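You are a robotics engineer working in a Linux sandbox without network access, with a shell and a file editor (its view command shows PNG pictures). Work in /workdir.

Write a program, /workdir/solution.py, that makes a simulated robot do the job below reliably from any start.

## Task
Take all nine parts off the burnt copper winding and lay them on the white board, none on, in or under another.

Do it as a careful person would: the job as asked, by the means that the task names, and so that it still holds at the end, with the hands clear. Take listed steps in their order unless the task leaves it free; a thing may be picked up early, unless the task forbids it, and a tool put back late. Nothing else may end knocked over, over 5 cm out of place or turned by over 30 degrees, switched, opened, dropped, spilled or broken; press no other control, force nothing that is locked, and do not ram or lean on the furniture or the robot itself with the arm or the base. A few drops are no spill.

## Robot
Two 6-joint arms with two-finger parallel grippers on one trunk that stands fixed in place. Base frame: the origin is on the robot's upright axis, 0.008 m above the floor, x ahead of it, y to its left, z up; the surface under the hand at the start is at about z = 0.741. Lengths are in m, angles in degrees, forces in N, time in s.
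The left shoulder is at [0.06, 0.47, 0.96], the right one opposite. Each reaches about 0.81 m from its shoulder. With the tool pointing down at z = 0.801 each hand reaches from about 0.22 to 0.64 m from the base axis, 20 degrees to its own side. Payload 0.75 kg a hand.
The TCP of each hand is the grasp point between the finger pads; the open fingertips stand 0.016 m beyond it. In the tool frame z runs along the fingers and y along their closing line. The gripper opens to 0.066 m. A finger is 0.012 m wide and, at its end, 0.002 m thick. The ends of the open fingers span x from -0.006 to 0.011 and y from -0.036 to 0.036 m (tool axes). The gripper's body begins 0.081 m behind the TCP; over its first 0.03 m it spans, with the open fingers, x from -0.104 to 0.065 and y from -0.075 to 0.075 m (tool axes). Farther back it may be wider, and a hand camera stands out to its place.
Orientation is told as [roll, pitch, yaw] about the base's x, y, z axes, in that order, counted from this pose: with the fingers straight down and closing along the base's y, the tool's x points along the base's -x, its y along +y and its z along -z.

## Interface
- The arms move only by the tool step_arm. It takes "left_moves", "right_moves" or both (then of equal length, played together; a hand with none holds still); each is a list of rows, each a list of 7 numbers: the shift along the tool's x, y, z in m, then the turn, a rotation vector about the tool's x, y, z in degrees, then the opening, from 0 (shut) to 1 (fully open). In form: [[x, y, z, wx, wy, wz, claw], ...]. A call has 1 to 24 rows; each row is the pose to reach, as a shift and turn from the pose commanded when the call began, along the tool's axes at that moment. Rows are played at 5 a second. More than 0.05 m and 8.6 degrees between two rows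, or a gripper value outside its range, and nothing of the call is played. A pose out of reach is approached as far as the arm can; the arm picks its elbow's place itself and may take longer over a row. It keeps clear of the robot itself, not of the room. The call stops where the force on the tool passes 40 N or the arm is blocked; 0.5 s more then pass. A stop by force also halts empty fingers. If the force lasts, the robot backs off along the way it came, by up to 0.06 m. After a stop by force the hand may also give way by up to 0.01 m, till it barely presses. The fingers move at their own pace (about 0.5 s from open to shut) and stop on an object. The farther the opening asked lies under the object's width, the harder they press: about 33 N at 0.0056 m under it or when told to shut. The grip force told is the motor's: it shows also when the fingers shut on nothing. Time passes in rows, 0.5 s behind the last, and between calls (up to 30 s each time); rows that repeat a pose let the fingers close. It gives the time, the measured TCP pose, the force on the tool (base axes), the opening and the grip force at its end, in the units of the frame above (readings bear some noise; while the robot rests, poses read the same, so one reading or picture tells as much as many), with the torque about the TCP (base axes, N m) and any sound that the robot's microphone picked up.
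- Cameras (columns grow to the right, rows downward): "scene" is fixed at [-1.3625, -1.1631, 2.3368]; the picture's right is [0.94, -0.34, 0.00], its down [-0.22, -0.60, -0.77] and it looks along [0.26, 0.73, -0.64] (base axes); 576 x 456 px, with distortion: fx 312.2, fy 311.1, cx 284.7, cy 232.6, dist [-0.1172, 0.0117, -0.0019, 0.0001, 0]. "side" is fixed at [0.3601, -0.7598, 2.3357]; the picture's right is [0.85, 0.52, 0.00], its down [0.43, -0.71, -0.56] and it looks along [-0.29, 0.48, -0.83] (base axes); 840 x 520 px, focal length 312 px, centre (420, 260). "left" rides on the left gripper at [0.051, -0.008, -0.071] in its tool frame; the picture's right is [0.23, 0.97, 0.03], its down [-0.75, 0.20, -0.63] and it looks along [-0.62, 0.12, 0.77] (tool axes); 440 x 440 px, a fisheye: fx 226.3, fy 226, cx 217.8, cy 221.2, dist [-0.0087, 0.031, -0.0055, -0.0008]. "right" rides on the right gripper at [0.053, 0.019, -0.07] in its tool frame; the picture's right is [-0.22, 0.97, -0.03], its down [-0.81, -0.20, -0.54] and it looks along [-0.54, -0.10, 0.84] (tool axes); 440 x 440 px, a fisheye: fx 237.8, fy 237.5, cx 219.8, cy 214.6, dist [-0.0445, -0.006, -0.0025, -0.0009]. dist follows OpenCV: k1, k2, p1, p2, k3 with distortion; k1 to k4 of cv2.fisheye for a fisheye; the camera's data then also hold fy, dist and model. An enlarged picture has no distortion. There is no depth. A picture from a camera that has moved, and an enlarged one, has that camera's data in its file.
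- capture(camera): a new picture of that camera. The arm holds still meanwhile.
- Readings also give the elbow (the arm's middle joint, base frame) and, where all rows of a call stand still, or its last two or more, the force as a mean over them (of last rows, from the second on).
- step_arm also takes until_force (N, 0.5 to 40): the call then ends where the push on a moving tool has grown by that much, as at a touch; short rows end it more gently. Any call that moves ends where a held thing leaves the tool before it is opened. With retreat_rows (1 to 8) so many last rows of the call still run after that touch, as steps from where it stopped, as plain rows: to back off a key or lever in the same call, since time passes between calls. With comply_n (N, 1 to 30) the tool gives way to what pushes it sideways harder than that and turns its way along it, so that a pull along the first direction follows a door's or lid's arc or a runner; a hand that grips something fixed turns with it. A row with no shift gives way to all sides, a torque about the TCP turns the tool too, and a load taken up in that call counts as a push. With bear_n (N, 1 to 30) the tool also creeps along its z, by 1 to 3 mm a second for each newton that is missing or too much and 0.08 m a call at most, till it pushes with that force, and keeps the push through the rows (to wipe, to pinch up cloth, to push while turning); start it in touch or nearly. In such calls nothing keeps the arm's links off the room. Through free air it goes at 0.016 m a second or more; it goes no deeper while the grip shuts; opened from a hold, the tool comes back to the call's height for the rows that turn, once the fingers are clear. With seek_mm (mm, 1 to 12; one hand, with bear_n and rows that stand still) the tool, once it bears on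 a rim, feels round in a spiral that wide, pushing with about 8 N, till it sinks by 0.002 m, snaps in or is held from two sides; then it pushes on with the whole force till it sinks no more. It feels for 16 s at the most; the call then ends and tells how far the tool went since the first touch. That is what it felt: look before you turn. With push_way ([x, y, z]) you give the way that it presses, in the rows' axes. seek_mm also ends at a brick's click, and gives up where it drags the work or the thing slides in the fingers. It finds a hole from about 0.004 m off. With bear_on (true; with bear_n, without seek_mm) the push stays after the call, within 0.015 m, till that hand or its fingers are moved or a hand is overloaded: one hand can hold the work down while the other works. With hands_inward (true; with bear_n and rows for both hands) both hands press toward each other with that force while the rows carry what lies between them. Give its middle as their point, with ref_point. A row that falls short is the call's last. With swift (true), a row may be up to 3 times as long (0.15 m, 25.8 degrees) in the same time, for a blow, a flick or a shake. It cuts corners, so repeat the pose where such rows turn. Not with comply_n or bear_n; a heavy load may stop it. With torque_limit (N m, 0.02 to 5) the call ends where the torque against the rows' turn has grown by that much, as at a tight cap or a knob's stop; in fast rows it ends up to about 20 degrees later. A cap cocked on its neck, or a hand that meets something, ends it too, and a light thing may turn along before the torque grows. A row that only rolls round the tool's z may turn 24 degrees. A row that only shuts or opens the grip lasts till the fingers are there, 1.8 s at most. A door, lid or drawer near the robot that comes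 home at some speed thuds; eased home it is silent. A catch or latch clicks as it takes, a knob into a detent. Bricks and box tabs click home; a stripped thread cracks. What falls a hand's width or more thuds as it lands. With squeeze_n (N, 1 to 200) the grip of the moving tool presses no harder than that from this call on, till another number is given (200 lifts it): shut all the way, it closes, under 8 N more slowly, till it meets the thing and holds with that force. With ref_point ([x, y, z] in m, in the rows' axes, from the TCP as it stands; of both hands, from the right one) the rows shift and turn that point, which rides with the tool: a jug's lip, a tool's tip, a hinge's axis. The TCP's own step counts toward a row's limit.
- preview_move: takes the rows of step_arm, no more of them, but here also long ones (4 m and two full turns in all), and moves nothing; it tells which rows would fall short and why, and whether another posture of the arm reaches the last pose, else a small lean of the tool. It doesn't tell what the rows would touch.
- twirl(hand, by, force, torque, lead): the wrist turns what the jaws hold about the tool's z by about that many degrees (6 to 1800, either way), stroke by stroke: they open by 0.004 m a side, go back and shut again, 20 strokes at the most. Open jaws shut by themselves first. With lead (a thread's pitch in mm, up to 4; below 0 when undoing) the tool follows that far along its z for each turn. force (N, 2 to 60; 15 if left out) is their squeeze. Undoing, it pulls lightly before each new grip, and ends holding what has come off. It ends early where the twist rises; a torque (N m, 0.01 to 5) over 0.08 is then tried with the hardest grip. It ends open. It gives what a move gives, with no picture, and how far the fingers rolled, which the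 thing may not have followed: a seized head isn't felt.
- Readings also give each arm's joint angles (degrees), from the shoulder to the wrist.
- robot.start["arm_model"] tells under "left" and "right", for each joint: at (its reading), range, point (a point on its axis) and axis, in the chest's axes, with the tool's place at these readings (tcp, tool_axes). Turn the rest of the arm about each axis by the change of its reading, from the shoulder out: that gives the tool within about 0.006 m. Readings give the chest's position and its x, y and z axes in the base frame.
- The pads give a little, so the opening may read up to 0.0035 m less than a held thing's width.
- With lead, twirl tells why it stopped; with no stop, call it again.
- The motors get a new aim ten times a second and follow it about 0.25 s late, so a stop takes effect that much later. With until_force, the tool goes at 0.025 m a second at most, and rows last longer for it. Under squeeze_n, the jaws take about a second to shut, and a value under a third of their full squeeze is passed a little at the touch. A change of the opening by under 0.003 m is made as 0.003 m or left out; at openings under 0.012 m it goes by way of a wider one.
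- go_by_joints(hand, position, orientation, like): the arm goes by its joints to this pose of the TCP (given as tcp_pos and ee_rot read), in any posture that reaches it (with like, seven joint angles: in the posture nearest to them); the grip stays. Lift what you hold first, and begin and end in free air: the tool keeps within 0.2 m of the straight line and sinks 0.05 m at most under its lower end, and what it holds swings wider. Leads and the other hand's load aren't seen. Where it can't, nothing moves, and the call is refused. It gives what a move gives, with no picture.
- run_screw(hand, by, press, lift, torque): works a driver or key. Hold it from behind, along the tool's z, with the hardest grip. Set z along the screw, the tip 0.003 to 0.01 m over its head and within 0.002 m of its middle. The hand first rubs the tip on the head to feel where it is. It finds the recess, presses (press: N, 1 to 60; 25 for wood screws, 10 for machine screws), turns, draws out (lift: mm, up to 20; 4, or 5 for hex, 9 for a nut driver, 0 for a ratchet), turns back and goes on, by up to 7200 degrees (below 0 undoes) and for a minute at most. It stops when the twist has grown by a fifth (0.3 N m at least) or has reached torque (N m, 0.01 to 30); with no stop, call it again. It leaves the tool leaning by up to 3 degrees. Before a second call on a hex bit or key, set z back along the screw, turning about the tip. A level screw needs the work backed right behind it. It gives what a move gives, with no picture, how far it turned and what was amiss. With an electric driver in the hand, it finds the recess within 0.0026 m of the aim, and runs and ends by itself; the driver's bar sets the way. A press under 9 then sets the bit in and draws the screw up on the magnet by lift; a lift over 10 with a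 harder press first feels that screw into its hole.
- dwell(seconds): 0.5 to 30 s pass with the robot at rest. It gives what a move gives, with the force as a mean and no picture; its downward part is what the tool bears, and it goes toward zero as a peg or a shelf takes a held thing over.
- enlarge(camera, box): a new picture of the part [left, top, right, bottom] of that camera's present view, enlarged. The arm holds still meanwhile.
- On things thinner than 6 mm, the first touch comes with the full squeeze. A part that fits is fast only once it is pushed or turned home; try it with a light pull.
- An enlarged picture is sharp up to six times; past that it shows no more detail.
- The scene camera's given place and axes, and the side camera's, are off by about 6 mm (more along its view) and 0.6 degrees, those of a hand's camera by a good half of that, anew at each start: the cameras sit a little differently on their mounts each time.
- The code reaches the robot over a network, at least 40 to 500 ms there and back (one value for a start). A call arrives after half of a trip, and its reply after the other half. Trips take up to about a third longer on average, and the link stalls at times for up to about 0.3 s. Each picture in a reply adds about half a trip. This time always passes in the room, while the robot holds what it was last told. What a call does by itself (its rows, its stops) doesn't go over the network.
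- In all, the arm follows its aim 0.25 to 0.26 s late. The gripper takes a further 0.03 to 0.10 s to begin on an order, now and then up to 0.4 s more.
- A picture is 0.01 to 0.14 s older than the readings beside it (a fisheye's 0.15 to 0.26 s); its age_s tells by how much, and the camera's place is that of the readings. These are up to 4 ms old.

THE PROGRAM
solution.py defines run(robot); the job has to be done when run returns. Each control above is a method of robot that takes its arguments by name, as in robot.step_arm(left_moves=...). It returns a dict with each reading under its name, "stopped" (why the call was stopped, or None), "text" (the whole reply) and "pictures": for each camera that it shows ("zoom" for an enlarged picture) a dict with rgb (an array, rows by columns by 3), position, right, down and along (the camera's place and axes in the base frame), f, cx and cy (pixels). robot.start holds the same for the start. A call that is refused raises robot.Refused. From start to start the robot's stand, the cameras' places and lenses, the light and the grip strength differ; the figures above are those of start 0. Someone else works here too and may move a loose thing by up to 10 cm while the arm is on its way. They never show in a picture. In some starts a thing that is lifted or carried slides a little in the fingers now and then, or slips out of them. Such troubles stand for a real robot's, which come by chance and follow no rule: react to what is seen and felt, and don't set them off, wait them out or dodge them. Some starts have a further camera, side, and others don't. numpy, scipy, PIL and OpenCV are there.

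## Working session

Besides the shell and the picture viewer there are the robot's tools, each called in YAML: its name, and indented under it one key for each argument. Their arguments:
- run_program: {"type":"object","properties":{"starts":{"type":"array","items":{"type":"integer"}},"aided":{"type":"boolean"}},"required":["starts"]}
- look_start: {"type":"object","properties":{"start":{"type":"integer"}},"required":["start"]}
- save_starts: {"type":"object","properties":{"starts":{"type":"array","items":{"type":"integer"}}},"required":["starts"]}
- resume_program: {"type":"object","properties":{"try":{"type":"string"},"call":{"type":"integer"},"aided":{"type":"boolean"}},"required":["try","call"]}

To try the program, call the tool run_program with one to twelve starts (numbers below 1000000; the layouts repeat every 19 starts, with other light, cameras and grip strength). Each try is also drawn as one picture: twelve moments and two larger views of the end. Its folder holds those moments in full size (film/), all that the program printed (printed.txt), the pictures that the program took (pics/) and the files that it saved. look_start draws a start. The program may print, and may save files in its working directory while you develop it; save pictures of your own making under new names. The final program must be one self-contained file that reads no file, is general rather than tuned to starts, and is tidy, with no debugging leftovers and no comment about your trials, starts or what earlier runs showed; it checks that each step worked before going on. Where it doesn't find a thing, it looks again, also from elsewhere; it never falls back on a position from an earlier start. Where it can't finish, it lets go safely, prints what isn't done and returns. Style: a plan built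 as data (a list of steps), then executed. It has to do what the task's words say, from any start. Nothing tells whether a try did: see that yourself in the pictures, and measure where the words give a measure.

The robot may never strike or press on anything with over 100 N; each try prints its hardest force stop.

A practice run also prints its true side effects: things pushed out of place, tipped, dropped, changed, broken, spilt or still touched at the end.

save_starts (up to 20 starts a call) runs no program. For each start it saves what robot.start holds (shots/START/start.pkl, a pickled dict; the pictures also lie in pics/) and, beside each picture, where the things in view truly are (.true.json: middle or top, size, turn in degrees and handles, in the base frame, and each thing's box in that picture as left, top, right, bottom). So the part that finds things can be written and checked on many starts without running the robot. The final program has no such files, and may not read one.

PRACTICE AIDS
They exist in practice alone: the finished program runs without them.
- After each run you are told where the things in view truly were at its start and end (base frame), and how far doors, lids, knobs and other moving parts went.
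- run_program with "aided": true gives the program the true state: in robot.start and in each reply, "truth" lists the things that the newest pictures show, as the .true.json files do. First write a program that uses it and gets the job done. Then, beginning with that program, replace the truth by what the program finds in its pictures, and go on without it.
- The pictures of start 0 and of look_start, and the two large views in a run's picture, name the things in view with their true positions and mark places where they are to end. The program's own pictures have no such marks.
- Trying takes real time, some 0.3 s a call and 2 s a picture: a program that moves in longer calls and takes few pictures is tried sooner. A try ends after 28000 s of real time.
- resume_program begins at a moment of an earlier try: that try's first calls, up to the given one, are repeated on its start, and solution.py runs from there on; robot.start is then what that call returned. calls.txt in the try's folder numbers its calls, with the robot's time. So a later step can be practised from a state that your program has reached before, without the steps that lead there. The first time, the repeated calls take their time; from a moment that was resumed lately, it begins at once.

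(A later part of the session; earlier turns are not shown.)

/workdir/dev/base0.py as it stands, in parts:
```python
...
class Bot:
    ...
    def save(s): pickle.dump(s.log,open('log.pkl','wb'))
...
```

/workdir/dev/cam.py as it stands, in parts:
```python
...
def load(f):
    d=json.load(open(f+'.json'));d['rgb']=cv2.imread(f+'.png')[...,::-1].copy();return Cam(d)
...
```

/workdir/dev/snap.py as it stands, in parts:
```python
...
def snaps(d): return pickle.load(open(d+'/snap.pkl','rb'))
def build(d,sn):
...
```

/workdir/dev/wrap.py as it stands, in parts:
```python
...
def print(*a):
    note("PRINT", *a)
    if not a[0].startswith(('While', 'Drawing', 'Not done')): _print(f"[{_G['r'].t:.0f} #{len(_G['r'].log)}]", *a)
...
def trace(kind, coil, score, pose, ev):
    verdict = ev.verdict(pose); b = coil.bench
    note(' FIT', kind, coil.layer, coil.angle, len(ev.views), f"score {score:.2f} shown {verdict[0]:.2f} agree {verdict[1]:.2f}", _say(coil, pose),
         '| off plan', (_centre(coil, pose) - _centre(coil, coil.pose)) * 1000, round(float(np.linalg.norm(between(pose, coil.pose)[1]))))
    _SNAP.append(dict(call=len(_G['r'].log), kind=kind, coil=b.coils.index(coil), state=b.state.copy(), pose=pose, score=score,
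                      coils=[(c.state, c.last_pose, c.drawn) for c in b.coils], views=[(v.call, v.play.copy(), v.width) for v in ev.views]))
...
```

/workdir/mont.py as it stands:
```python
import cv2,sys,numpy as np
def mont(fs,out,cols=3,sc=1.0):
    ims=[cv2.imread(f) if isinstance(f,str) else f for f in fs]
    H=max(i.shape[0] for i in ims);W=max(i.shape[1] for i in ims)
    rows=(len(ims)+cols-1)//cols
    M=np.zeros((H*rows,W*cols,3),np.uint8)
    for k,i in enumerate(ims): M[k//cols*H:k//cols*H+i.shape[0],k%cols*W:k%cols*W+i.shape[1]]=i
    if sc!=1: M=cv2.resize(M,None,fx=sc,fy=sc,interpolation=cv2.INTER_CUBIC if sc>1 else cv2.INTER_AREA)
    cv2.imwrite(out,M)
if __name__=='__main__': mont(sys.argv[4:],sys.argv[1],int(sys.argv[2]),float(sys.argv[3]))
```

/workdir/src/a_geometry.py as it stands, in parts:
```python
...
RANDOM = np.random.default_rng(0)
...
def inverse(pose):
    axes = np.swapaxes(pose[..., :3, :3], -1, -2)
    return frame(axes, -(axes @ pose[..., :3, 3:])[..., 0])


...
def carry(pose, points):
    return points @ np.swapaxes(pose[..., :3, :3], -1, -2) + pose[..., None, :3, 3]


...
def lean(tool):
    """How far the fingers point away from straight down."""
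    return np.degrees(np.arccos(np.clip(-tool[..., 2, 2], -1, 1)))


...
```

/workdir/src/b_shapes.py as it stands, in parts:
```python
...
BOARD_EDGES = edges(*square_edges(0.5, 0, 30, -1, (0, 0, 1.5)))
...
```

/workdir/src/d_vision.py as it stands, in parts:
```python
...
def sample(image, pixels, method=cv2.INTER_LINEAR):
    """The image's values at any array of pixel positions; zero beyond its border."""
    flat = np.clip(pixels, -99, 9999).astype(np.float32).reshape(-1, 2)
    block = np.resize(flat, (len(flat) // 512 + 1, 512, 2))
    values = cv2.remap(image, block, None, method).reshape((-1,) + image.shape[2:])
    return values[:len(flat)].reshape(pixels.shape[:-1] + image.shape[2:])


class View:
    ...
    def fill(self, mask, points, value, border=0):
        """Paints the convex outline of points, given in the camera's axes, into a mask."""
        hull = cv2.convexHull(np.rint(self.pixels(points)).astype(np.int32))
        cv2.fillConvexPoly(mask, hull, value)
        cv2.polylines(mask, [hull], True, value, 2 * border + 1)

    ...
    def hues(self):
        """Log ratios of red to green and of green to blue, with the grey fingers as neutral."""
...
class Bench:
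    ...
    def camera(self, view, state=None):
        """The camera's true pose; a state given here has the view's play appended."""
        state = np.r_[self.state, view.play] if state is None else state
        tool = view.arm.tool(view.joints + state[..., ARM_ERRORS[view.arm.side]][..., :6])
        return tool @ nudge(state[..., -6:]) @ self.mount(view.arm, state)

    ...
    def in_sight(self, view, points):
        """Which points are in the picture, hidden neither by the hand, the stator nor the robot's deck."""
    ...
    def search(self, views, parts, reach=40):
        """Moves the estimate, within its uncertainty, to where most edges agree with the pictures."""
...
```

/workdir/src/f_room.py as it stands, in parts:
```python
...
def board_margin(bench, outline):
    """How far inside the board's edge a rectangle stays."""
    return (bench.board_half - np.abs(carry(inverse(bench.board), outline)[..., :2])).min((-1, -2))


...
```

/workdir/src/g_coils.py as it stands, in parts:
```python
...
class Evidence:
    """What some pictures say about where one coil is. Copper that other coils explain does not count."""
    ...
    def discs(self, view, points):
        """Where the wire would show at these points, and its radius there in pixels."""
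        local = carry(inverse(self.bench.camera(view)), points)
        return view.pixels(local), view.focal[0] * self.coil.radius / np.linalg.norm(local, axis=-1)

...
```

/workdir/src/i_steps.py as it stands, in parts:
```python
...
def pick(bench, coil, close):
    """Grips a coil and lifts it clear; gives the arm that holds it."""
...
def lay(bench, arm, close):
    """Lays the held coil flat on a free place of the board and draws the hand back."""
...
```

```bash
cd /workdir && grep -h "FIT" runs/007_start*/trace.txt | grep -o "true \(upper\|lower\).*tilt [0-9]*" | awk '{print $2,$NF}' | sort -k1,1 -k2n | uniq -c | tr '\n' ';' | sed 's/  */ /g'; echo; for s in 0 1 2 3 4 5 6 12; do grep -h "FIT gone" runs/007_start$s/trace.txt | sed "s/  */ /g; s/^/$s /; s/score 0.00//; s/| off.*//; s/FIT gone//" | head -8; done; M=1 N=3 python dev/snap.py 007 0:304 0:260 1:219
```

```text
 21 lower 0; 12 lower 66; 24 lower 67; 127 lower 73; 6 lower 77; 99 lower 90; 10 lower 93; 31 lower 94; 27 lower 95; 268 lower 127; 3 upper 86; 82 upper 87; 353 upper 89;
0 [ 495.8 #255]  lower 240 1  shown 1.00 agree 0.39 c [ 607.3 -129.2 760.9] dir -177 tilt 91 face 1.00 | true lower d [ 4.3 0.8 -9.1] yaw -179.0 tilt 127 
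0 [ 591.8 #299]  upper 210 1  shown 1.00 agree 0.48 c [ 597.3 -225.7 749.3] dir 179 tilt 90 face 1.00 | true upper d [ 0.3 -0.7 -0.7] yaw 0.0 tilt 89 
0 [ 933.4 #466]  lower 240 1  shown 1.00 agree 0.43 c [603.4 -74.8 768.6] dir 71 tilt 130 face 0.77 | true lower d [-1.6 0.2 -1.4] yaw 73.0 tilt 127 
0 [1067.2 #509]  upper 210 1  shown 1.00 agree 0.49 c [ 596.6 -226.6 749.1] dir 178 tilt 90 face 1.00 | true upper d [-0.4 -1.6 -0.9] yaw 0.0 tilt 89 
1 [ 628.8 #342]  lower 240 1  shown 0.89 agree 0.41 c [ 439.6 -296.1 766. ] dir 176 tilt 91 face 1.00 | true lower d [ 2.6 1.9 -7. ] yaw 180.0 tilt 127 
2 [ 527.6 #281]  upper 150 1  shown 0.90 agree 0.20 c [ 571.7 -208.9 756.1] dir -175 tilt 90 face 1.00 | true upper d [ 0.7 2.1 -0.9] yaw 6.0 tilt 89 
2 [ 527.6 #281]  upper 90 1  shown 0.41 agree 0.56 c [ 434.9 -219. 755.6] dir -167 tilt 90 face 1.00 | true upper d [-0.1 1. -1.4] yaw 13.0 tilt 89 
2 [ 527.6 #281]  lower 240 1  shown 1.00 agree 0.38 c [ 569. -121.2 766.3] dir 6 tilt 91 face 1.00 | true lower d [-5. 0.8 0.3] yaw 6.0 tilt 90 
2 [ 602.8 #302]  upper 90 1  shown 1.00 agree 0.03 c [290.3 356.9 817.3] dir 108 tilt 135 face -0.08 | true lower d [-51.7 130.9 -19.7] yaw 126.0 tilt 0 
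2 [ 642.5 #314]  upper 150 1  shown 0.36 agree 0.18 c [ 434. -217.8 757.5] dir -166 tilt 90 face 1.00 | true upper d [-1. 2.2 0.5] yaw 13.0 tilt 89 
2 [ 642.5 #314]  upper 90 1  shown 0.93 agree 0.04 c [ 570.7 -208.4 753.6] dir -175 tilt 87 face -1.00 | true upper d [-0.3 2.6 -3.4] yaw 6.0 tilt 89 
2 [ 642.5 #314]  lower 240 1  shown 1.00 agree 0.38 c [ 570.6 -120.8 765.2] dir 6 tilt 91 face 1.00 | true lower d [-3.4 1.2 -0.8] yaw 6.0 tilt 90 
2 [ 859.0 #358]  upper 150 1  shown 0.33 agree 0.10 c [ 434.3 -218.6 756.8] dir -167 tilt 90 face 1.00 | true upper d [-0.7 1.4 -0.2] yaw 13.0 tilt 89 
3 [ 217.5 #101]  upper 210 1  shown 0.87 agree 0.04 c [ 354. -113.4 764.4] dir 74 tilt 90 face 1.00 | true upper d [ 5. 62.6 2.4] yaw -110.0 tilt 89 
3 [ 259.1 #125]  upper 270 1  shown 1.00 agree 0.41 c [ 507.2 -241.5 761.5] dir 178 tilt 87 face -1.00 | true upper d [-27.8 11.5 2.5] yaw 174.0 tilt 86 
3 [1039.5 #504]  lower 240 1  shown 0.59 agree 0.22 c [ 361.8 -152.5 765.5] dir 179 tilt 74 face -0.96 | true lower d [ 8.8 6.5 -16.5] yaw -180.0 tilt 127 
3 [1460.6 #695]  lower 240 1  shown 1.00 agree 0.51 c [408.9 20.3 773.7] dir 4 tilt 91 face 1.00 | true lower d [-3.1 3.3 -8.3] yaw -3.0 tilt 127 
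3 [1533.6 #727]  lower 240 1  shown 1.00 agree 0.48 c [411.7 21.9 774.7] dir 3 tilt 91 face 1.00 | true lower d [-3.3 4.9 -7.3] yaw -5.0 tilt 127 
5 [ 796.5 #434]  lower 240 1  shown 1.00 agree 0.44 c [ 365.7 -196.6 752.9] dir 2 tilt 74 face -0.96 | true lower d [ -5.3 -0.6 -18.1] yaw 0.0 tilt 127 
6 [ 493.8 #270]  lower 240 1  shown 0.93 agree 0.39 c [ 643.5 -181.9 765.3] dir -173 tilt 91 face 1.00 | true lower d [ 6.5 8.1 -7.7] yaw -177.0 tilt 127 
6 [1094.6 #527]  lower 180 1  shown 0.90 agree 0.45 c [ 523. -177.4 766.3] dir -4 tilt 91 face 1.00 | true lower d [-10. 8.6 -6.7] yaw 3.0 tilt 127 
6 [1473.4 #675]  lower 180 1  shown 1.00 agree 0.59 c [ 528.2 -128.6 752.2] dir 96 tilt 74 face -0.96 | true lower d [ 0.2 0.4 -20.8] yaw 92.0 tilt 127 
6 [1556.5 #697]  lower 180 1  shown 0.90 agree 0.00 c [ 215.9 -224.6 784. ] dir 96 tilt 98 face -0.00 | true lower d [-196.1 -37.6 33. ] yaw 0.0 tilt 73 
6 [1669.0 #746]  upper 270 1  shown 1.00 agree 0.49 c [ 649.3 -358. 755.6] dir -176 tilt 90 face 1.00 | true upper d [4.3 8. 2.6] yaw 4.0 tilt 89 
6 [1719.6 #764]  upper 210 1  shown 0.87 agree 0.00 c [278.5 92.8 826.3] dir -54 tilt 54 face -0.26 | true lower d [-240.5 -87.2 -13.7] yaw 63.0 tilt 0 
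```

View /workdir/tmp/m.png

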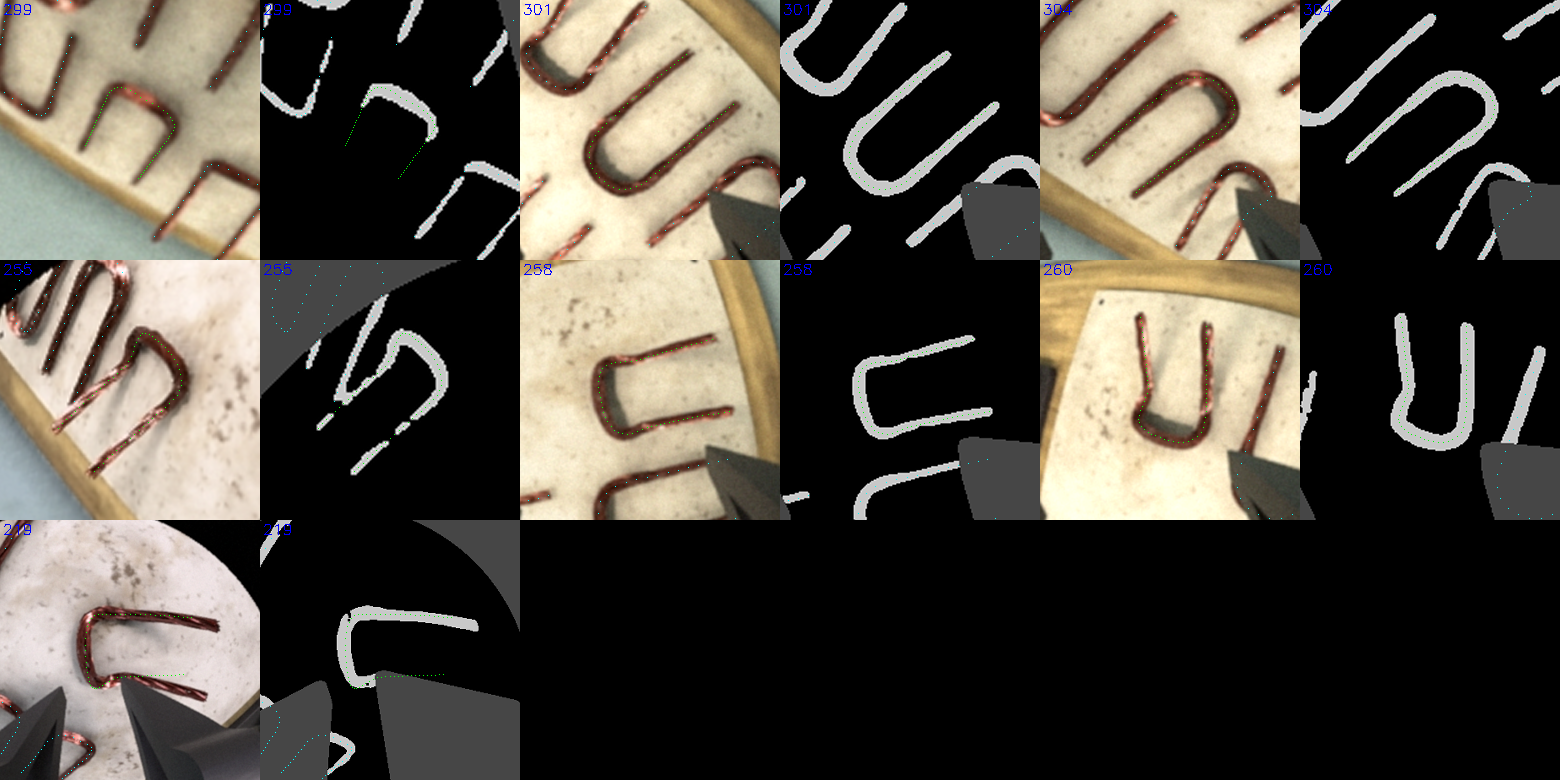

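```bash
cd /workdir && M=1 N=1 python dev/snap.py 007 2:281:2 2:281:4 2:314:2 2:358 2:302:3 6:746 6:697 6:764 3:101; grep -h "FIT\|PRINT\|PLAN" runs/007_start2/trace.txt | sed 's/  */ /g; s/| off.*//' | awk -F'#' '{split($2,a,"]"); if(a[1]>=281 && a[1]<=302) print}' | cut -c1-190
```

```text
[ 527.6 #281] FIT gone upper 150 1 score 0.00 shown 0.90 agree 0.20 c [ 571.7 -208.9 756.1] dir -175 tilt 90 face 1.00 | true upper d [ 0.7 2.1 -0.9] yaw 6.0 tilt 89 
[ 527.6 #281] FIT gone upper 90 1 score 0.00 shown 0.41 agree 0.56 c [ 434.9 -219. 755.6] dir -167 tilt 90 face 1.00 | true upper d [-0.1 1. -1.4] yaw 13.0 tilt 89 
[ 527.6 #281] FIT gone lower 240 1 score 0.00 shown 1.00 agree 0.38 c [ 569. -121.2 766.3] dir 6 tilt 91 face 1.00 | true lower d [-5. 0.8 0.3] yaw 6.0 tilt 90 
[ 527.6 #281] PRINT While trying to take off the lower coil from 300 degrees: a coil is no longer where it was.
[ 535.1 #284] FIT flat upper 150 2 score 0.36 shown 1.00 agree 0.87 c [ 434. -217.8 757.5] dir -166 tilt 90 face 1.00 | true upper d [-1. 2.2 0.5] yaw 13.0 tilt 89 
[ 539.4 #286] FIT flat upper 90 3 score 0.02 shown 0.00 agree 0.00 c [ 428.1 -220.2 757.6] dir -167 tilt 90 face 1.00 | true upper d [-6.9 -0.2 0.6] yaw 13.0 tilt 89 
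[ 539.4 #286] FIT free upper 90 3 score 0.50 shown 1.00 agree 1.00 c [ 251.6 -258.9 799.9] dir -176 tilt 125 face -0.80 | true upper d [-165.4 54.1 44.9] yaw -174.0 tilt 87 
[ 549.3 #289] FIT flat upper 90 4 score 0.03 shown 1.00 agree 0.73 c [ 570.4 -208.2 755.1] dir -175 tilt 87 face -1.00 | true upper d [-0.6 2.8 -1.9] yaw 6.0 tilt 89 
[ 549.3 #289] FIT free upper 90 4 score 0.50 shown 1.00 agree 1.00 c [ 251.9 -274.8 804.7] dir -163 tilt 121 face -0.78 | true upper d [-165.1 38.2 49.7] yaw -174.0 tilt 87 
[ 557.0 #291] FIT flat upper 90 5 score 0.05 shown 1.00 agree 0.76 c [ 570.4 -208.1 755.1] dir -175 tilt 87 face -1.00 | true upper d [-0.6 2.9 -1.9] yaw 6.0 tilt 89 
[ 557.0 #291] FIT free upper 90 5 score 0.25 shown 0.51 agree 1.00 c [290.2 355.6 818.6] dir 107 tilt 134 face -0.08 | true lower d [-51.8 129.6 -18.4] yaw 126.0 tilt 0 
[ 572.4 #295] FIT flat upper 90 6 score 0.07 shown 0.07 agree 1.00 c [268.9 353.6 754.6] dir 124 tilt 87 face -1.00 | true lower d [-73.1 127.6 -82.4] yaw 126.0 tilt 0 
[ 572.4 #295] FIT free upper 90 6 score 0.25 shown 0.51 agree 1.00 c [290.3 356.9 817.3] dir 108 tilt 135 face -0.08 | true lower d [-51.7 130.9 -19.7] yaw 126.0 tilt 0 
[ 588.4 #299] FIT flat lower 240 7 score 0.24 shown 1.00 agree 0.85 c [ 570. -120.5 766. ] dir 6 tilt 91 face 1.00 | true lower d [-4. 1.5 0. ] yaw 6.0 tilt 90 
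[ 588.4 #299] FIT free lower 240 7 score 0.22 shown 1.00 agree 0.85 c [ 570. -120.9 765. ] dir 6 tilt 89 face 1.00 | true lower d [-4. 1.1 -1. ] yaw 6.0 tilt 90 
[ 602.8 #302] FIT gone upper 90 1 score 0.00 shown 1.00 agree 0.03 c [290.3 356.9 817.3] dir 108 tilt 135 face -0.08 | true lower d [-51.7 130.9 -19.7] yaw 126.0 tilt 0 
[ 602.8 #302] FIT flat lower 240 8 score 0.26 shown 1.00 agree 0.87 c [ 570.6 -120.8 765.2] dir 6 tilt 91 face 1.00 | true lower d [-3.4 1.2 -0.8] yaw 6.0 tilt 90 
```

View /workdir/tmp/m.png

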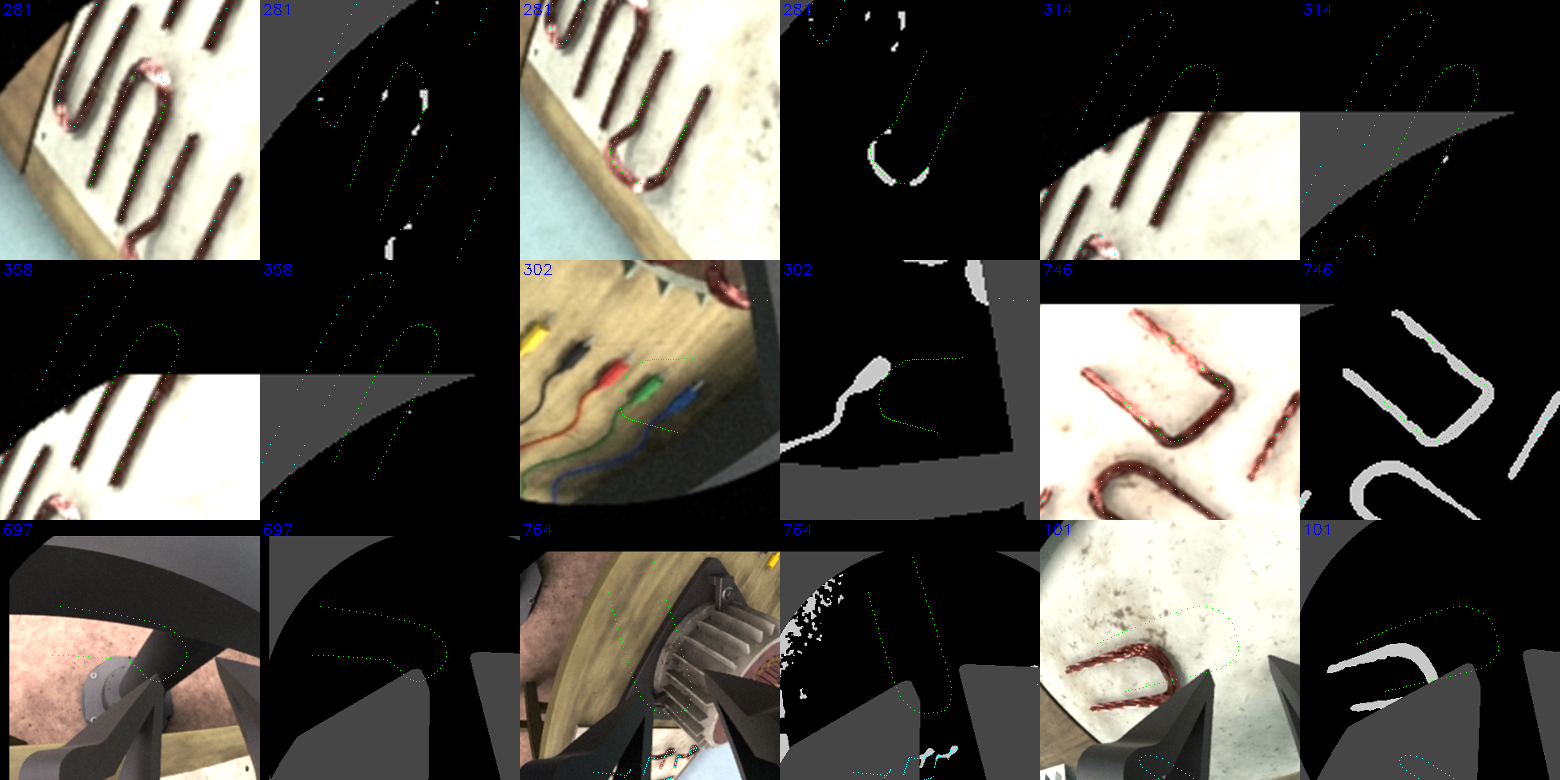

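```bash
cd /workdir && cat > dev/t12.py <<'E'
from snap import *
def centre(c): w=c.wire;return carry(c.pose,((w.min(0)+w.max(0))/2)[None])[0]
D=[]
for d in sorted(glob.glob('runs/007*')):
    done=set()
    for sn in snaps(d):
        if sn['kind'] not in('near','gone') and not(sn['kind']=='flat' and len(sn['views'])==2): continue
        sn=dict(sn,views=[v for v in sn['views'] if v[0] not in done])
        if not sn['views']: continue
        b,c,V=build(d,sn);c.state,c.last_pose='flat',sn['pose']
        for v in V:
            done.add(v.call)
            T=[t for t in v.truth if 'coil' in t['name'] and t['tilt']>5]
            F=[o for o in b.coils if o.state=='flat' and any(np.linalg.norm(centre(o)-t['centre'])<.011 and abs(180-lean(o.pose)-t['tilt'])<8 and t['name'][:5]==o.layer for t in T)]
            if len(F)<len(T) or not F: continue
            reg=np.zeros_like(v.free);v.fill(reg,carry(inverse(b.camera(v))@b.board,BOARD_EDGES.point*np.r_[2*b.board_half-.02,0]),1)
            reg=(reg&v.free)>0
            L=np.log(v.rgb+4);ref=np.percentile(L[reg],60,axis=0)
            loc=cv2.morphologyEx(L[...,1],cv2.MORPH_CLOSE,np.ones((25,25)))-L[...,1]
            red,yel=v.hues();L=L-ref
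            feat=np.dstack([cv2.GaussianBlur(L[...,0]-L[...,1],(0,0),.7),cv2.GaussianBlur(L[...,1]-L[...,2],(0,0),.7),-L[...,1],loc]);old=cv2.GaussianBlur(red-.35*yel,(0,0),.7)
            ev=Evidence(b,c,[v]);P=np.vstack([o.points for o in F]);px,rad=ev.discs(v,P);ok=b.in_sight(v,P)&(rad>2.4)
            D.append(np.c_[sample(feat,px),sample(old,px),rad,0*rad+1,0*rad+int(d.split('start')[1]),0*rad+v.call][ok])
            m=np.ones_like(v.free)
            for p,r in zip(px,rad): cv2.circle(m,np.rint(p).astype(int).tolist(),int(1.5*r+2.5),0,-1)
            Q=carry(b.board,np.c_[RANDOM.uniform(-1,1,(1500,2))*(b.board_half-.02),np.zeros(1500)])
            Q2=RANDOM.choice(P,700)+RANDOM.normal(size=(700,3))*.015;Q2[:,2]=Q[0,2];Q=np.vstack([Q,Q2]);Q=Q[board_margin(b,Q[:,None])>.015]
            px,rad=ev.discs(v,Q);ok=b.in_sight(v,Q)&(rad>2.4)&(sample(m,px,0)>0)&(sample(ev.unexplained[0],px,0)>0)
            D.append(np.c_[sample(feat,px),sample(old,px),rad,0*rad,0*rad+int(d.split('start')[1]),0*rad+v.call][ok])
D=np.vstack(D);np.save('tmp/pix.npy',D);print(D.shape)
E
time python dev/t12.py; python - <<'E'
import numpy as np
from scipy.optimize import minimize
np.set_printoptions(precision=3,suppress=True,linewidth=200)
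D=np.load('/workdir/tmp/pix.npy');y=D[:,6]>0
for k in (y,~y): print(k.sum());print(np.percentile(D[k,:5],[.1,1,5,25,50,75,95,99,99.9],axis=0).T)
def rep(n,m): print(n,'miss',round(1-m[y].mean(),4),'far',round(1-m[y&(D[:,5]<3.5)].mean(),4),'false',round(m[~y].mean(),4),[round(1-m[y&(D[:,7]==s)].mean(),3) for s in np.unique(D[:,7])],[round(m[~y&(D[:,7]==s)].mean(),3) for s in np.unique(D[:,7])])
import builtins;round=lambda a,n:builtins.round(float(a),n)
rep('old',D[:,4]>.2)
for cols in ([0,1],[0,1,2],[0,1,3],[0,1,2,3],[4,3]):
    X=np.c_[D[:,cols],np.ones(len(D))];s=2*y-1
    f=lambda w:(np.logaddexp(0,-s*(X@w)).mean(),-(X*(s/(1+np.exp(np.clip(s*(X@w),-50,50))))[:,None]).mean(0))
    w=minimize(f,np.zeros(X.shape[1]),jac=True).x;print(cols,w/w[0]);rep('',X@w>0)
E
```

```text
(234858, 9)
31271
[[ 0.079  0.151  0.242  0.378  0.464  0.55   0.686  0.824  1.007]
 [-0.056 -0.029  0.004  0.045  0.077  0.117  0.193  0.261  0.374]
 [-0.01   0.328  0.718  1.235  1.455  1.666  2.005  2.298  2.726]
 [ 0.019  0.245  0.645  1.119  1.339  1.545  1.868  2.153  2.528]
 [-0.012  0.111  0.221  0.364  0.456  0.542  0.679  0.792  0.945]]
203587
[[-0.129 -0.07  -0.031 -0.011 -0.003  0.005  0.027  0.048  0.077]
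 [-0.077 -0.047 -0.022 -0.007 -0.001  0.01   0.04   0.069  0.098]
 [-0.231 -0.177 -0.121 -0.038  0.026  0.12   0.33   0.67   1.208]
 [ 0.     0.     0.     0.006  0.022  0.052  0.139  0.303  0.63 ]
 [-0.201 -0.13  -0.06  -0.019  0.008  0.045  0.115  0.146  0.167]]
old miss 0.0372 far 0.1334 false 0.0 [0.075, 0.032, 0.089, 0.007, 0.021, 0.0, 0.039, 0.022] [0.0, 0.0, 0.0, 0.0, 0.0, 0.0, 0.0, 0.0]
[0, 1] [ 1.    -0.633 -0.058]
 miss 0.0007 far 0.0025 false 0.0 [0.003, 0.0, 0.0, 0.0, 0.001, 0.0, 0.001, 0.0] [0.0, 0.0, 0.0, 0.0, 0.0, 0.0, 0.0, 0.0]
[0, 1, 2] [ 1.    -0.726  0.019 -0.067]
 miss 0.0006 far 0.0025 false 0.0 [0.003, 0.0, 0.0, 0.0, 0.001, 0.0, 0.001, 0.0] [0.0, 0.0, 0.0, 0.0, 0.0, 0.0, 0.0, 0.0]
[0, 1, 3] [ 1.    -0.769  0.047 -0.08 ]
 miss 0.0005 far 0.0024 false 0.0 [0.002, 0.001, 0.0, 0.0, 0.001, 0.0, 0.001, 0.0] [0.0, 0.0, 0.0, 0.0, 0.0, 0.0, 0.0, 0.0]
[0, 1, 2, 3] [ 1.    -0.668 -0.1    0.162 -0.086]
 miss 0.0006 far 0.0019 false 0.0 [0.002, 0.0, 0.0, 0.001, 0.002, 0.0, 0.001, 0.0] [0.0, 0.0, 0.0, 0.0, 0.0, 0.0, 0.0, 0.0]
[4, 3] [ 1.     0.257 -0.26 ]
 miss 0.0087 far 0.0222 false 0.0005 [0.009, 0.008, 0.023, 0.001, 0.008, 0.0, 0.01, 0.006] [0.0, 0.0, 0.001, 0.0, 0.0, 0.001, 0.0, 0.001]
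real	0m12.404s
user	0m11.749s
sys	0m0.491s
```

```bash
cd /workdir && cat > dev/tr.sh <<'E'
#!/bin/bash
# tr.sh run start from to [pattern]
grep -h "${5:-.}" /workdir/runs/$1_start$2/trace.txt | awk -F'#' -v a=$3 -v b=$4 '{split($2,x,"]"); if(x[1]>=a && x[1]<=b) print}' | sed 's/^\[ *[0-9.]* #//; s/  */ /g; s/\[ /[/g; s/score 0.00 //; s/While trying to //' | cut -c1-${W:-200}
E
chmod +x dev/tr.sh; dev/tr.sh 007 3 101 130; echo; dev/tr.sh 007 6 99 116; echo;  dev/tr.sh 007 2 388 404
```

```text
101] FIT gone upper 210 1 shown 0.87 agree 0.04 c [354. -113.4 764.4] dir 74 tilt 90 face 1.00 | true upper d [5. 62.6 2.4] yaw -110.0 tilt 89 | off plan [0. 0. 0.] 0
101] look right True {'board': 26} play [-0.1 -0.1 0.5 0. -0. -0.1] 0.2s
101] PRINT pack the upper coil from 210 degrees: a coil is no longer where it was.
102] go r 13 p [360 -94 926] e [2.6 -0.6 2.8] F [1.2, 0.7, -6.7] w 66.0 
103] look right True {'stator': 55, 'board': 54} play [-1.4 0. 0.5 -0. -0. -0. ] 0.2s
103] FIT flat upper 210 2 score 0.44 shown 1.00 agree 1.00 c [352.8 -172.8 765.1] dir 70 tilt 90 face 1.00 | true upper d [3.8 3.2 3.1] yaw -110.0 tilt 89 | off plan [-1.2 -59.5 0.7] 4
103] PLAN upper 210 flat close right i 30 depth 11.0 lean 0 beta 0 [47.7 50.3 77.9 -1.2 54.2 61.7] 0.9s
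104] pick.go r 13 p [376 -131 822] e [1.7 -1.1 1.5] F [8.9, 10.2, -4.0] w 30.0 
105] look right True {'board': 19} play [-0.1 0.3 0.1 -0. -0.1 -0.1] 0.2s
105] FIT near upper 210 1 shown 0.87 agree 1.00 c [352.6 -172.9 765.1] dir 70 tilt 90 face 1.00 | true upper d [3.6 3.1 3.1] yaw -110.0 tilt 89 | off plan [-0.2 -0. 0. ] 1
106] pick.slide r 4 p [376 -132 797] e [1.7 -1.6 1.4] F [1.5, 3.4, 4.7] w 30.0 
107] pick.settle r 1 p [376 -131 796] e [1.5 -0.9 -0. ] F [-9.6, -10.7, 1.3] w 30.0 
108] pick.settle r 1 p [374 -128 797] e [-0.3 1.9 1.1] F [-9.8, -9.8, 1.9] w 30.0 
109] pick.settle r 1 p [374 -132 793] e [-0.4 -1.6 -2.7] F [9.5, 11.6, -4.9] w 30.0 
110] pick.slide r 5 p [374 -133 770] e [-0.6 -2.2 -0.3] F [-1.5, -3.6, 8.2] w 29.7 
111] pick.settle r 1 p [374 -130 770] e [0.3 -0. -0.3] F [-8.2, -10.1, 7.9] w 29.4 
112] pick.set_opening r 2 p [376 -129 770] e [1.5 1.6 -0.4] F [-6.6, -7.8, 5.4] w 10.9 
113] pick.slide r 5 p [375 -130 798] e [0.6 0.7 -3. ] F [-0.9, -1.8, -7.9] w 10.9 
113] LAY cost -2.1 rows 6 lean 0 drop 0 [511.1 -155.8 765.2] face 1.0 [38.7 56.1 66.2 -1.2 60. -55.1]
114] lay.go r 24 p [452 -158 807] e [-0.3 3.3 -3.8] F [-13.0, -10.1, -0.4] w 8.9 
115] look right True {'stator': 10, 'board': 13} play [0.3 0.1 0.8 -0.1 0.1 -0.2] 0.2s
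116] lay.slide r 3 p [451 -159 788] e [-1.8 2.2 -1. ] F [2.1, 2.0, 3.9] w 8.9 
117] lay.settle r 1 p [451 -162 786] e [-1.3 -1.6 -3.3] F [-6.1, -3.4, 2.8] w 8.9 
118] lay.settle r 1 p [453 -160 788] e [0.2 0.4 -1.5] F [-2.7, -0.9, -6.6] w 8.9 
119] lay.slide r 3 p [453 -160 771] e [0.4 1.2 -0.4] F [-2.6, -1.8, 4.4] w 8.9 
120] lay.set_opening r 2 p [452 -160 770] e [0.3 1. -0.9] F [-0.6, 0.2, 4.2] w 21.8 
121] lay.slide r 5 p [454 -160 818] e [1.2 1.3 -3.1] F [-1.9, 0.0, -7.5] w 21.8 
122] go r 11 p [483 -137 917] e [1.7 1. -3.1] F [-0.2, -0.9, -7.9] w 65.3 
123] look right True {'stator': 18, 'board': 63} play [-1.4 0.1 0.5 0.2 -0.1 0.1] 0.2s
124] go r 12 p [441 -129 906] e [1.7 1.7 -0.7] F [9.5, 12.6, -1.9] w 65.3 
125] FIT gone upper 270 1 shown 1.00 agree 0.41 c [507.2 -241.5 761.5] dir 178 tilt 87 face -1.00 | true upper d [-27.8 11.5 2.5] yaw 174.0 tilt 86 | off plan [0. 0. 0.] 0
125] look right True {'stator': 7, 'board': 48} play [-0.1 0.3 0.3 0. -0. -0.2] 0.2s
125] FIT flat upper 210 2 score 0.52 shown 1.00 agree 1.00 c [540.8 -246. 765.7] dir 165 tilt 90 face 1.00 | true upper d [5.8 7. 6.7] yaw 174.0 tilt 86 | off plan [29.8 -90.2 0.5] 13
125] PRINT pack the upper coil from 210 degrees: it does not yet lie flat, free and wholly on the board.
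126] go r 12 p [478 -223 919] e [1.6 0.3 -1.5] F [12.1, 8.7, -1.9] w 65.3 
127] look right True {'stator': 6, 'board': 49} play [-0.4 -0. -0.4 0.1 -0.2 -0. ] 0.2s
127] FIT flat upper 270 2 score 0.48 shown 1.00 agree 1.00 c [509.4 -154.2 762.7] dir 178 tilt 87 face -1.00 | true upper d [6.4 6.8 0.7] yaw -2.0 tilt 89 | off plan [2.2 87.3 1.2] 0
127] PLAN upper 210 flat close right i 30 depth 11.5 lean 0 beta 0 [29.2 53.2 72. -1.2 57.1 -51.7] 0.5s
128] pick.go r 13 p [484 -236 819] e [1.2 2.3 -1.5] F [-12.5, -6.4, 2.2] w 30.4 
129] look right True {'board': 32} play [-0.8 0.7 0.4 -0.1 0. -0.1] 0.2s
129] FIT near upper 210 1 shown 0.84 agree 1.00 c [541.3 -244.7 765.7] dir 164 tilt 90 face 1.00 | true upper d [6.3 8.3 6.7] yaw 174.0 tilt 86 | off plan [0.4 1.3 0. ] 1
130] pick.slide r 4 p [484 -236 795] e [0.4 1.1 -1.3] F [2.6, 0.8, 4.8] w 30.4 

99] pick.slide r 4 p [488 -297 789] e [-0. 0.9 3.3] F [-2.0, -1.8, 3.7] w 29.7 
100] pick.settle r 1 p [489 -297 786] e [1.3 1.6 0.3] F [-10.3, -3.6, 2.8] w 29.7 
101] pick.settle r 1 p [486 -299 783] e [-1.9 -0.6 -2.5] F [14.5, 7.5, -4.7] w 29.7 
102] pick.settle r 1 p [489 -298 786] e [1.2 0.1 -0. ] F [-0.4, 1.2, -6.8] w 29.7 
103] pick.slide r 5 p [492 -297 763] e [3.6 0.9 2.3] F [3.8, 1.1, 4.4] w 29.7 
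104] pick.settle r 1 p [490 -298 761] e [2. 0.5 0.3] F [11.0, 4.5, 4.0] w 29.6 
105] pick.settle r 1 p [488 -298 761] e [-0.4 -0.1 0.2] F [5.5, 2.8, 5.0] w 29.5 
106] pick.set_opening r 2 p [486 -299 761] e [-1.6 -0.6 0.2] F [1.8, 1.0, 5.5] w 11.3 
107] pick.slide r 5 p [484 -300 788] e [-4.1 -1.4 -2.8] F [0.8, 1.7, -8.5] w 11.2 
107] LAY cost -1.7 rows 6 lean 0 drop 0 [651. -272.2 754.5] face 1.0 [20. 69.3 41.9 -2.1 69.8 105.3]
108] lay.go r 24 p [541 -291 793] e [-50.3 -6.9 -7. ] F [-1.4, 0.2, 0.2] w 0.0 stopped in row 13 (right hand): the held thing left the tool; the commanded pose is now the measured one
108] PRINT pack the upper coil from 210 degrees: stopped in row 13 (right hand): the held thing left the tool; the commanded pose is now the measured one.
109] recover.set_opening r 2 p [541 -292 793] e [0.1 -0.4 0. ] F [4.5, 1.2, 1.2] w 22.0 
110] go r 11 p [548 -272 945] e [1. -1.5 3.2] F [9.2, 3.3, -3.0] w 66.0 
111] look right True {'board': 51} play [-0.3 -0. 0.3 0. 0. -0.1] 0.2s
112] go r 12 p [534 -335 915] e [-1. -1.1 2.4] F [18.6, 0.5, -0.9] w 66.0 
113] look right True {'stator': 10, 'board': 51} play [0.2 0. 0.7 0. 0. 0.1] 0.2s
113] FIT flat upper 210 2 score 0.46 shown 1.00 agree 1.00 c [538.7 -231.2 754.7] dir -100 tilt 90 face 1.00 | true upper d [0.7 7.8 1.7] yaw 80.0 tilt 89 | off plan [-25.5 0.2 -32. ] 15
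113] PLAN upper 210 flat close right i 30 depth 11.5 lean 0 beta 0 [21.1 56.8 67.1 -2.1 57. 29.5] 0.5s
114] pick.go r 8 p [532 -294 814] e [1.5 0.7 3.4] F [-14.9, -5.9, 2.3] w 30.0 
115] look right True {'board': 16} play [0.3 -0.1 0.6 0. 0.2 0. ] 0.2s
115] FIT near upper 210 1 shown 0.75 agree 1.00 c [539.2 -230.5 754.7] dir -99 tilt 90 face 1.00 | true upper d [1.2 8.5 1.7] yaw 80.0 tilt 89 | off plan [0.5 0.7 0. ] 0
116] pick.slide r 4 p [532 -293 789] e [0.6 0.8 2.8] F [4.7, 2.1, 4.3] w 30.0 

388] lay.slide l 5 p [333 -58 799] e [-0. 0.3 -4.2] F [6.6, -17.0, -8.5] w 21.4 
389] go l 21 p [326 473 1132] e [-1. 3.4 0.8] F [10.7, -0.7, 6.4] w 21.4 
390] go r 13 p [393 -126 922] e [1.2 -0.9 1.6] F [-11.4, -10.5, -1.3] w 66.0 
391] look right True {'stator': 22, 'board': 57} play [0.1 0.2 -1.1 0. 0.1 0.1] 0.2s
392] go r 11 p [399 -157 911] e [1.2 -2.4 0.9] F [13.4, 10.3, -1.4] w 66.0 
393] look right True {'stator': 90, 'board': 46} play [-0. 0.8 0.6 -0. 0.1 0.1] 0.2s
393] FIT flat lower 300 2 score 0.44 shown 1.00 agree 1.00 c [396.7 -94.3 754. ] dir 154 tilt 74 face -0.96 | true lower d [-0.3 0.7 -1. ] yaw 154.0 tilt 73 | off plan [-2.1 -2.9 1.1] 2
393] PLAN lower 300 flat close right i 14 depth 16.0 lean 15 beta 0 [41.7 55. 70.6 16.8 60.3 56.6] 1.1s
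394] pick.go r 7 p [395 -120 817] e [-0.3 -0. 1. ] F [-11.6, -10.5, 1.8] w 29.9 
395] look right True {'stator': 0, 'board': 31} play [0.5 0.6 -0.2 -0. 0. -0.1] 0.2s
395] FIT near lower 300 1 shown 0.89 agree 1.00 c [396.8 -94.5 754. ] dir 153 tilt 74 face -0.96 | true lower d [-0.2 0.5 -1. ] yaw 154.0 tilt 73 | off plan [0.1 -0.2 0. ] 1
396] pick.slide r 4 p [390 -118 793] e [0.6 0.6 1.1] F [2.8, 1.2, 3.8] w 29.9 
397] pick.slide r 5 p [384 -115 770] e [0.4 0. 2. ] F [3.6, 2.8, 4.9] w 29.9 
398] pick.settle r 1 p [383 -115 766] e [-0.7 -0.2 -1.1] F [-1.8, -3.4, 3.8] w 29.9 
399] pick.set_opening r 2 p [384 -115 766] e [-0.2 0.4 -1.1] F [9.2, 6.9, 7.7] w 4.1 
399] PRINT pack the lower coil from 300 degrees: the fingers shut to 4 mm, which is not the wire.
400] recover.set_opening r 2 p [383 -116 766] e [-0.8 -0.8 -1. ] F [0.6, -2.5, 2.6] w 21.1 
401] recover.slide r 6 p [392 -124 808] e [-2.7 -2.2 -7.1] F [-1.3, 0.1, -6.9] w 22.1 
402] go r 5 p [408 -123 913] e [-1.5 0.1 -7.3] F [-0.2, -0.3, -8.1] w 66.0 
403] look right True {'stator': 23, 'board': 54} play [0.4 -0.5 0.6 -0.3 0.2 -0.4] 0.2s
404] go r 11 p [426 -168 959] e [-2.6 -1.4 -7.5] F [11.8, 8.7, -1.7] w 66.0 
```

```bash
cd /workdir && cat > dev/widths.py <<'E'
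import re,sys,glob,collections
R=collections.defaultdict(list)
for f in sorted(glob.glob(f'runs/{sys.argv[1]}*/trace.txt')):
    k=None
    for l in open(f):
        m=re.search(r'PLAN (\w+) \d+ (\w+) .* i (\d+) depth ([\d.]+)',l)
        if m: i=int(m[3]);k=(m[1],m[2],min(i,60-i));cur=[];dep=float(m[4])
        m=re.search(r'(pick.set_opening|pick.slide|lay.go|lay.slide).* w ([\d.]+)',l)
        if m and k:
            if m[1]=='pick.set_opening': cur=[dep,float(m[2])];R[k].append(cur)
            elif cur and float(m[2])<20: cur.append(float(m[2]))
for k in sorted(R):
    v=R[k];print(k,len(v),'depth',min(x[0] for x in v),max(x[0] for x in v),'w0',min(x[1] for x in v),max(x[1] for x in v),'changes',[tuple(x[1:4]) for x in v if len(x)>3 and abs(x[1]-x[3])>.8])
E
python dev/widths.py 007; grep -h "tilt 6[67]\|tilt 77" runs/007*/trace.txt | grep "true lower.*tilt \(6[67]\|77\)" | awk 'NR%12==1' | cut -c1-200; python mont.py tmp/m.png 4 0.75 $(for s in 0 1 3 4 5 6 12 2; do ls runs/007_start$s/pics/*.png | sort -t/ -k4 -n | tail -2 | head -1; done)
```

```text
('lower', 'astray', 12) 4 depth 10.5 12.5 w0 5.9 7.6 changes []
('lower', 'astray', 24) 8 depth 5.0 7.5 w0 12.0 14.1 changes []
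('lower', 'astray', 26) 3 depth 6.0 7.0 w0 11.6 11.9 changes []
('lower', 'astray', 28) 1 depth 6.5 6.5 w0 11.2 11.2 changes []
('lower', 'astray', 30) 16 depth 5.5 8.5 w0 9.5 11.4 changes []
('lower', 'flat', 14) 13 depth 16.0 16.0 w0 4.1 9.3 changes []
('lower', 'flat', 28) 3 depth 16.0 16.0 w0 6.3 8.9 changes []
('lower', 'flat', 30) 17 depth 16.0 16.0 w0 6.6 10.9 changes []
('lower', 'seated', 30) 39 depth 16.0 16.0 w0 6.4 11.1 changes [(10.3, 9.1, 9.1), (11.1, 9.5, 9.3)]
('upper', 'astray', 10) 1 depth 6.0 6.0 w0 7.1 7.1 changes []
('upper', 'flat', 14) 6 depth 8.0 8.5 w0 7.7 8.4 changes []
('upper', 'flat', 16) 2 depth 7.5 7.5 w0 7.6 7.7 changes []
('upper', 'flat', 30) 26 depth 10.0 11.5 w0 9.5 11.3 changes [(11.0, 9.3, 9.3), (11.0, 9.5, 9.3), (10.8, 9.3, 9.3), (10.7, 9.1, 9.0), (10.9, 10.9, 8.9), (11.0, 9.2, 9.2), (10.8, 9.2, 9.2), (11.0, 9.2, 9.2), (10.8, 9.2, 9.2), (11.1, 9.5, 9.3), (11.3, 11.2, 0.0), (11.0, 9.6, 9.5), (10.9, 9.5, 9.3)]
('upper', 'seated', 30) 32 depth 16.0 16.0 w0 7.1 9.8 changes [(9.3, 9.3, 8.4)]
[ 996.8 #429]  FIT flat lower 300 2 score 0.48 shown 1.00 agree 0.99 c [ 583.4 -209.   754.5] dir 4 tilt 74 face -0.96 | true lower d [-4.6  2.  -7.5] yaw 2.0 tilt 77 | off plan [1.  0.2 0.1] 1
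[1271.7 #557]  FIT flat lower 120 4 score 0.24 shown 1.00 agree 0.93 c [229.1 -30.  755.6] dir -49 tilt 74 face -0.96 | true lower d [-3.9  4.   5.6] yaw -48.0 tilt 67 | off plan [-78.   88.1 -20.8] 1
[1477.3 #636]  FIT flat lower 180 8 score 0.23 shown 1.00 agree 0.84 c [230.6 -30.  752.6] dir -49 tilt 74 face -0.96 | true lower d [-2.4  4.   2.6] yaw -48.0 tilt 67 | off plan [-264.8  360.7  -26.6
[2360.1 #868]  FIT free upper 90 3 score 0.26 shown 0.64 agree 1.00 c [386.1 148.1 842.3] dir -37 tilt 145 face 0.56 | true lower d [166.1 187.1  92.3] yaw -29.0 tilt 66 | off plan [  94.  -221.6   15
```

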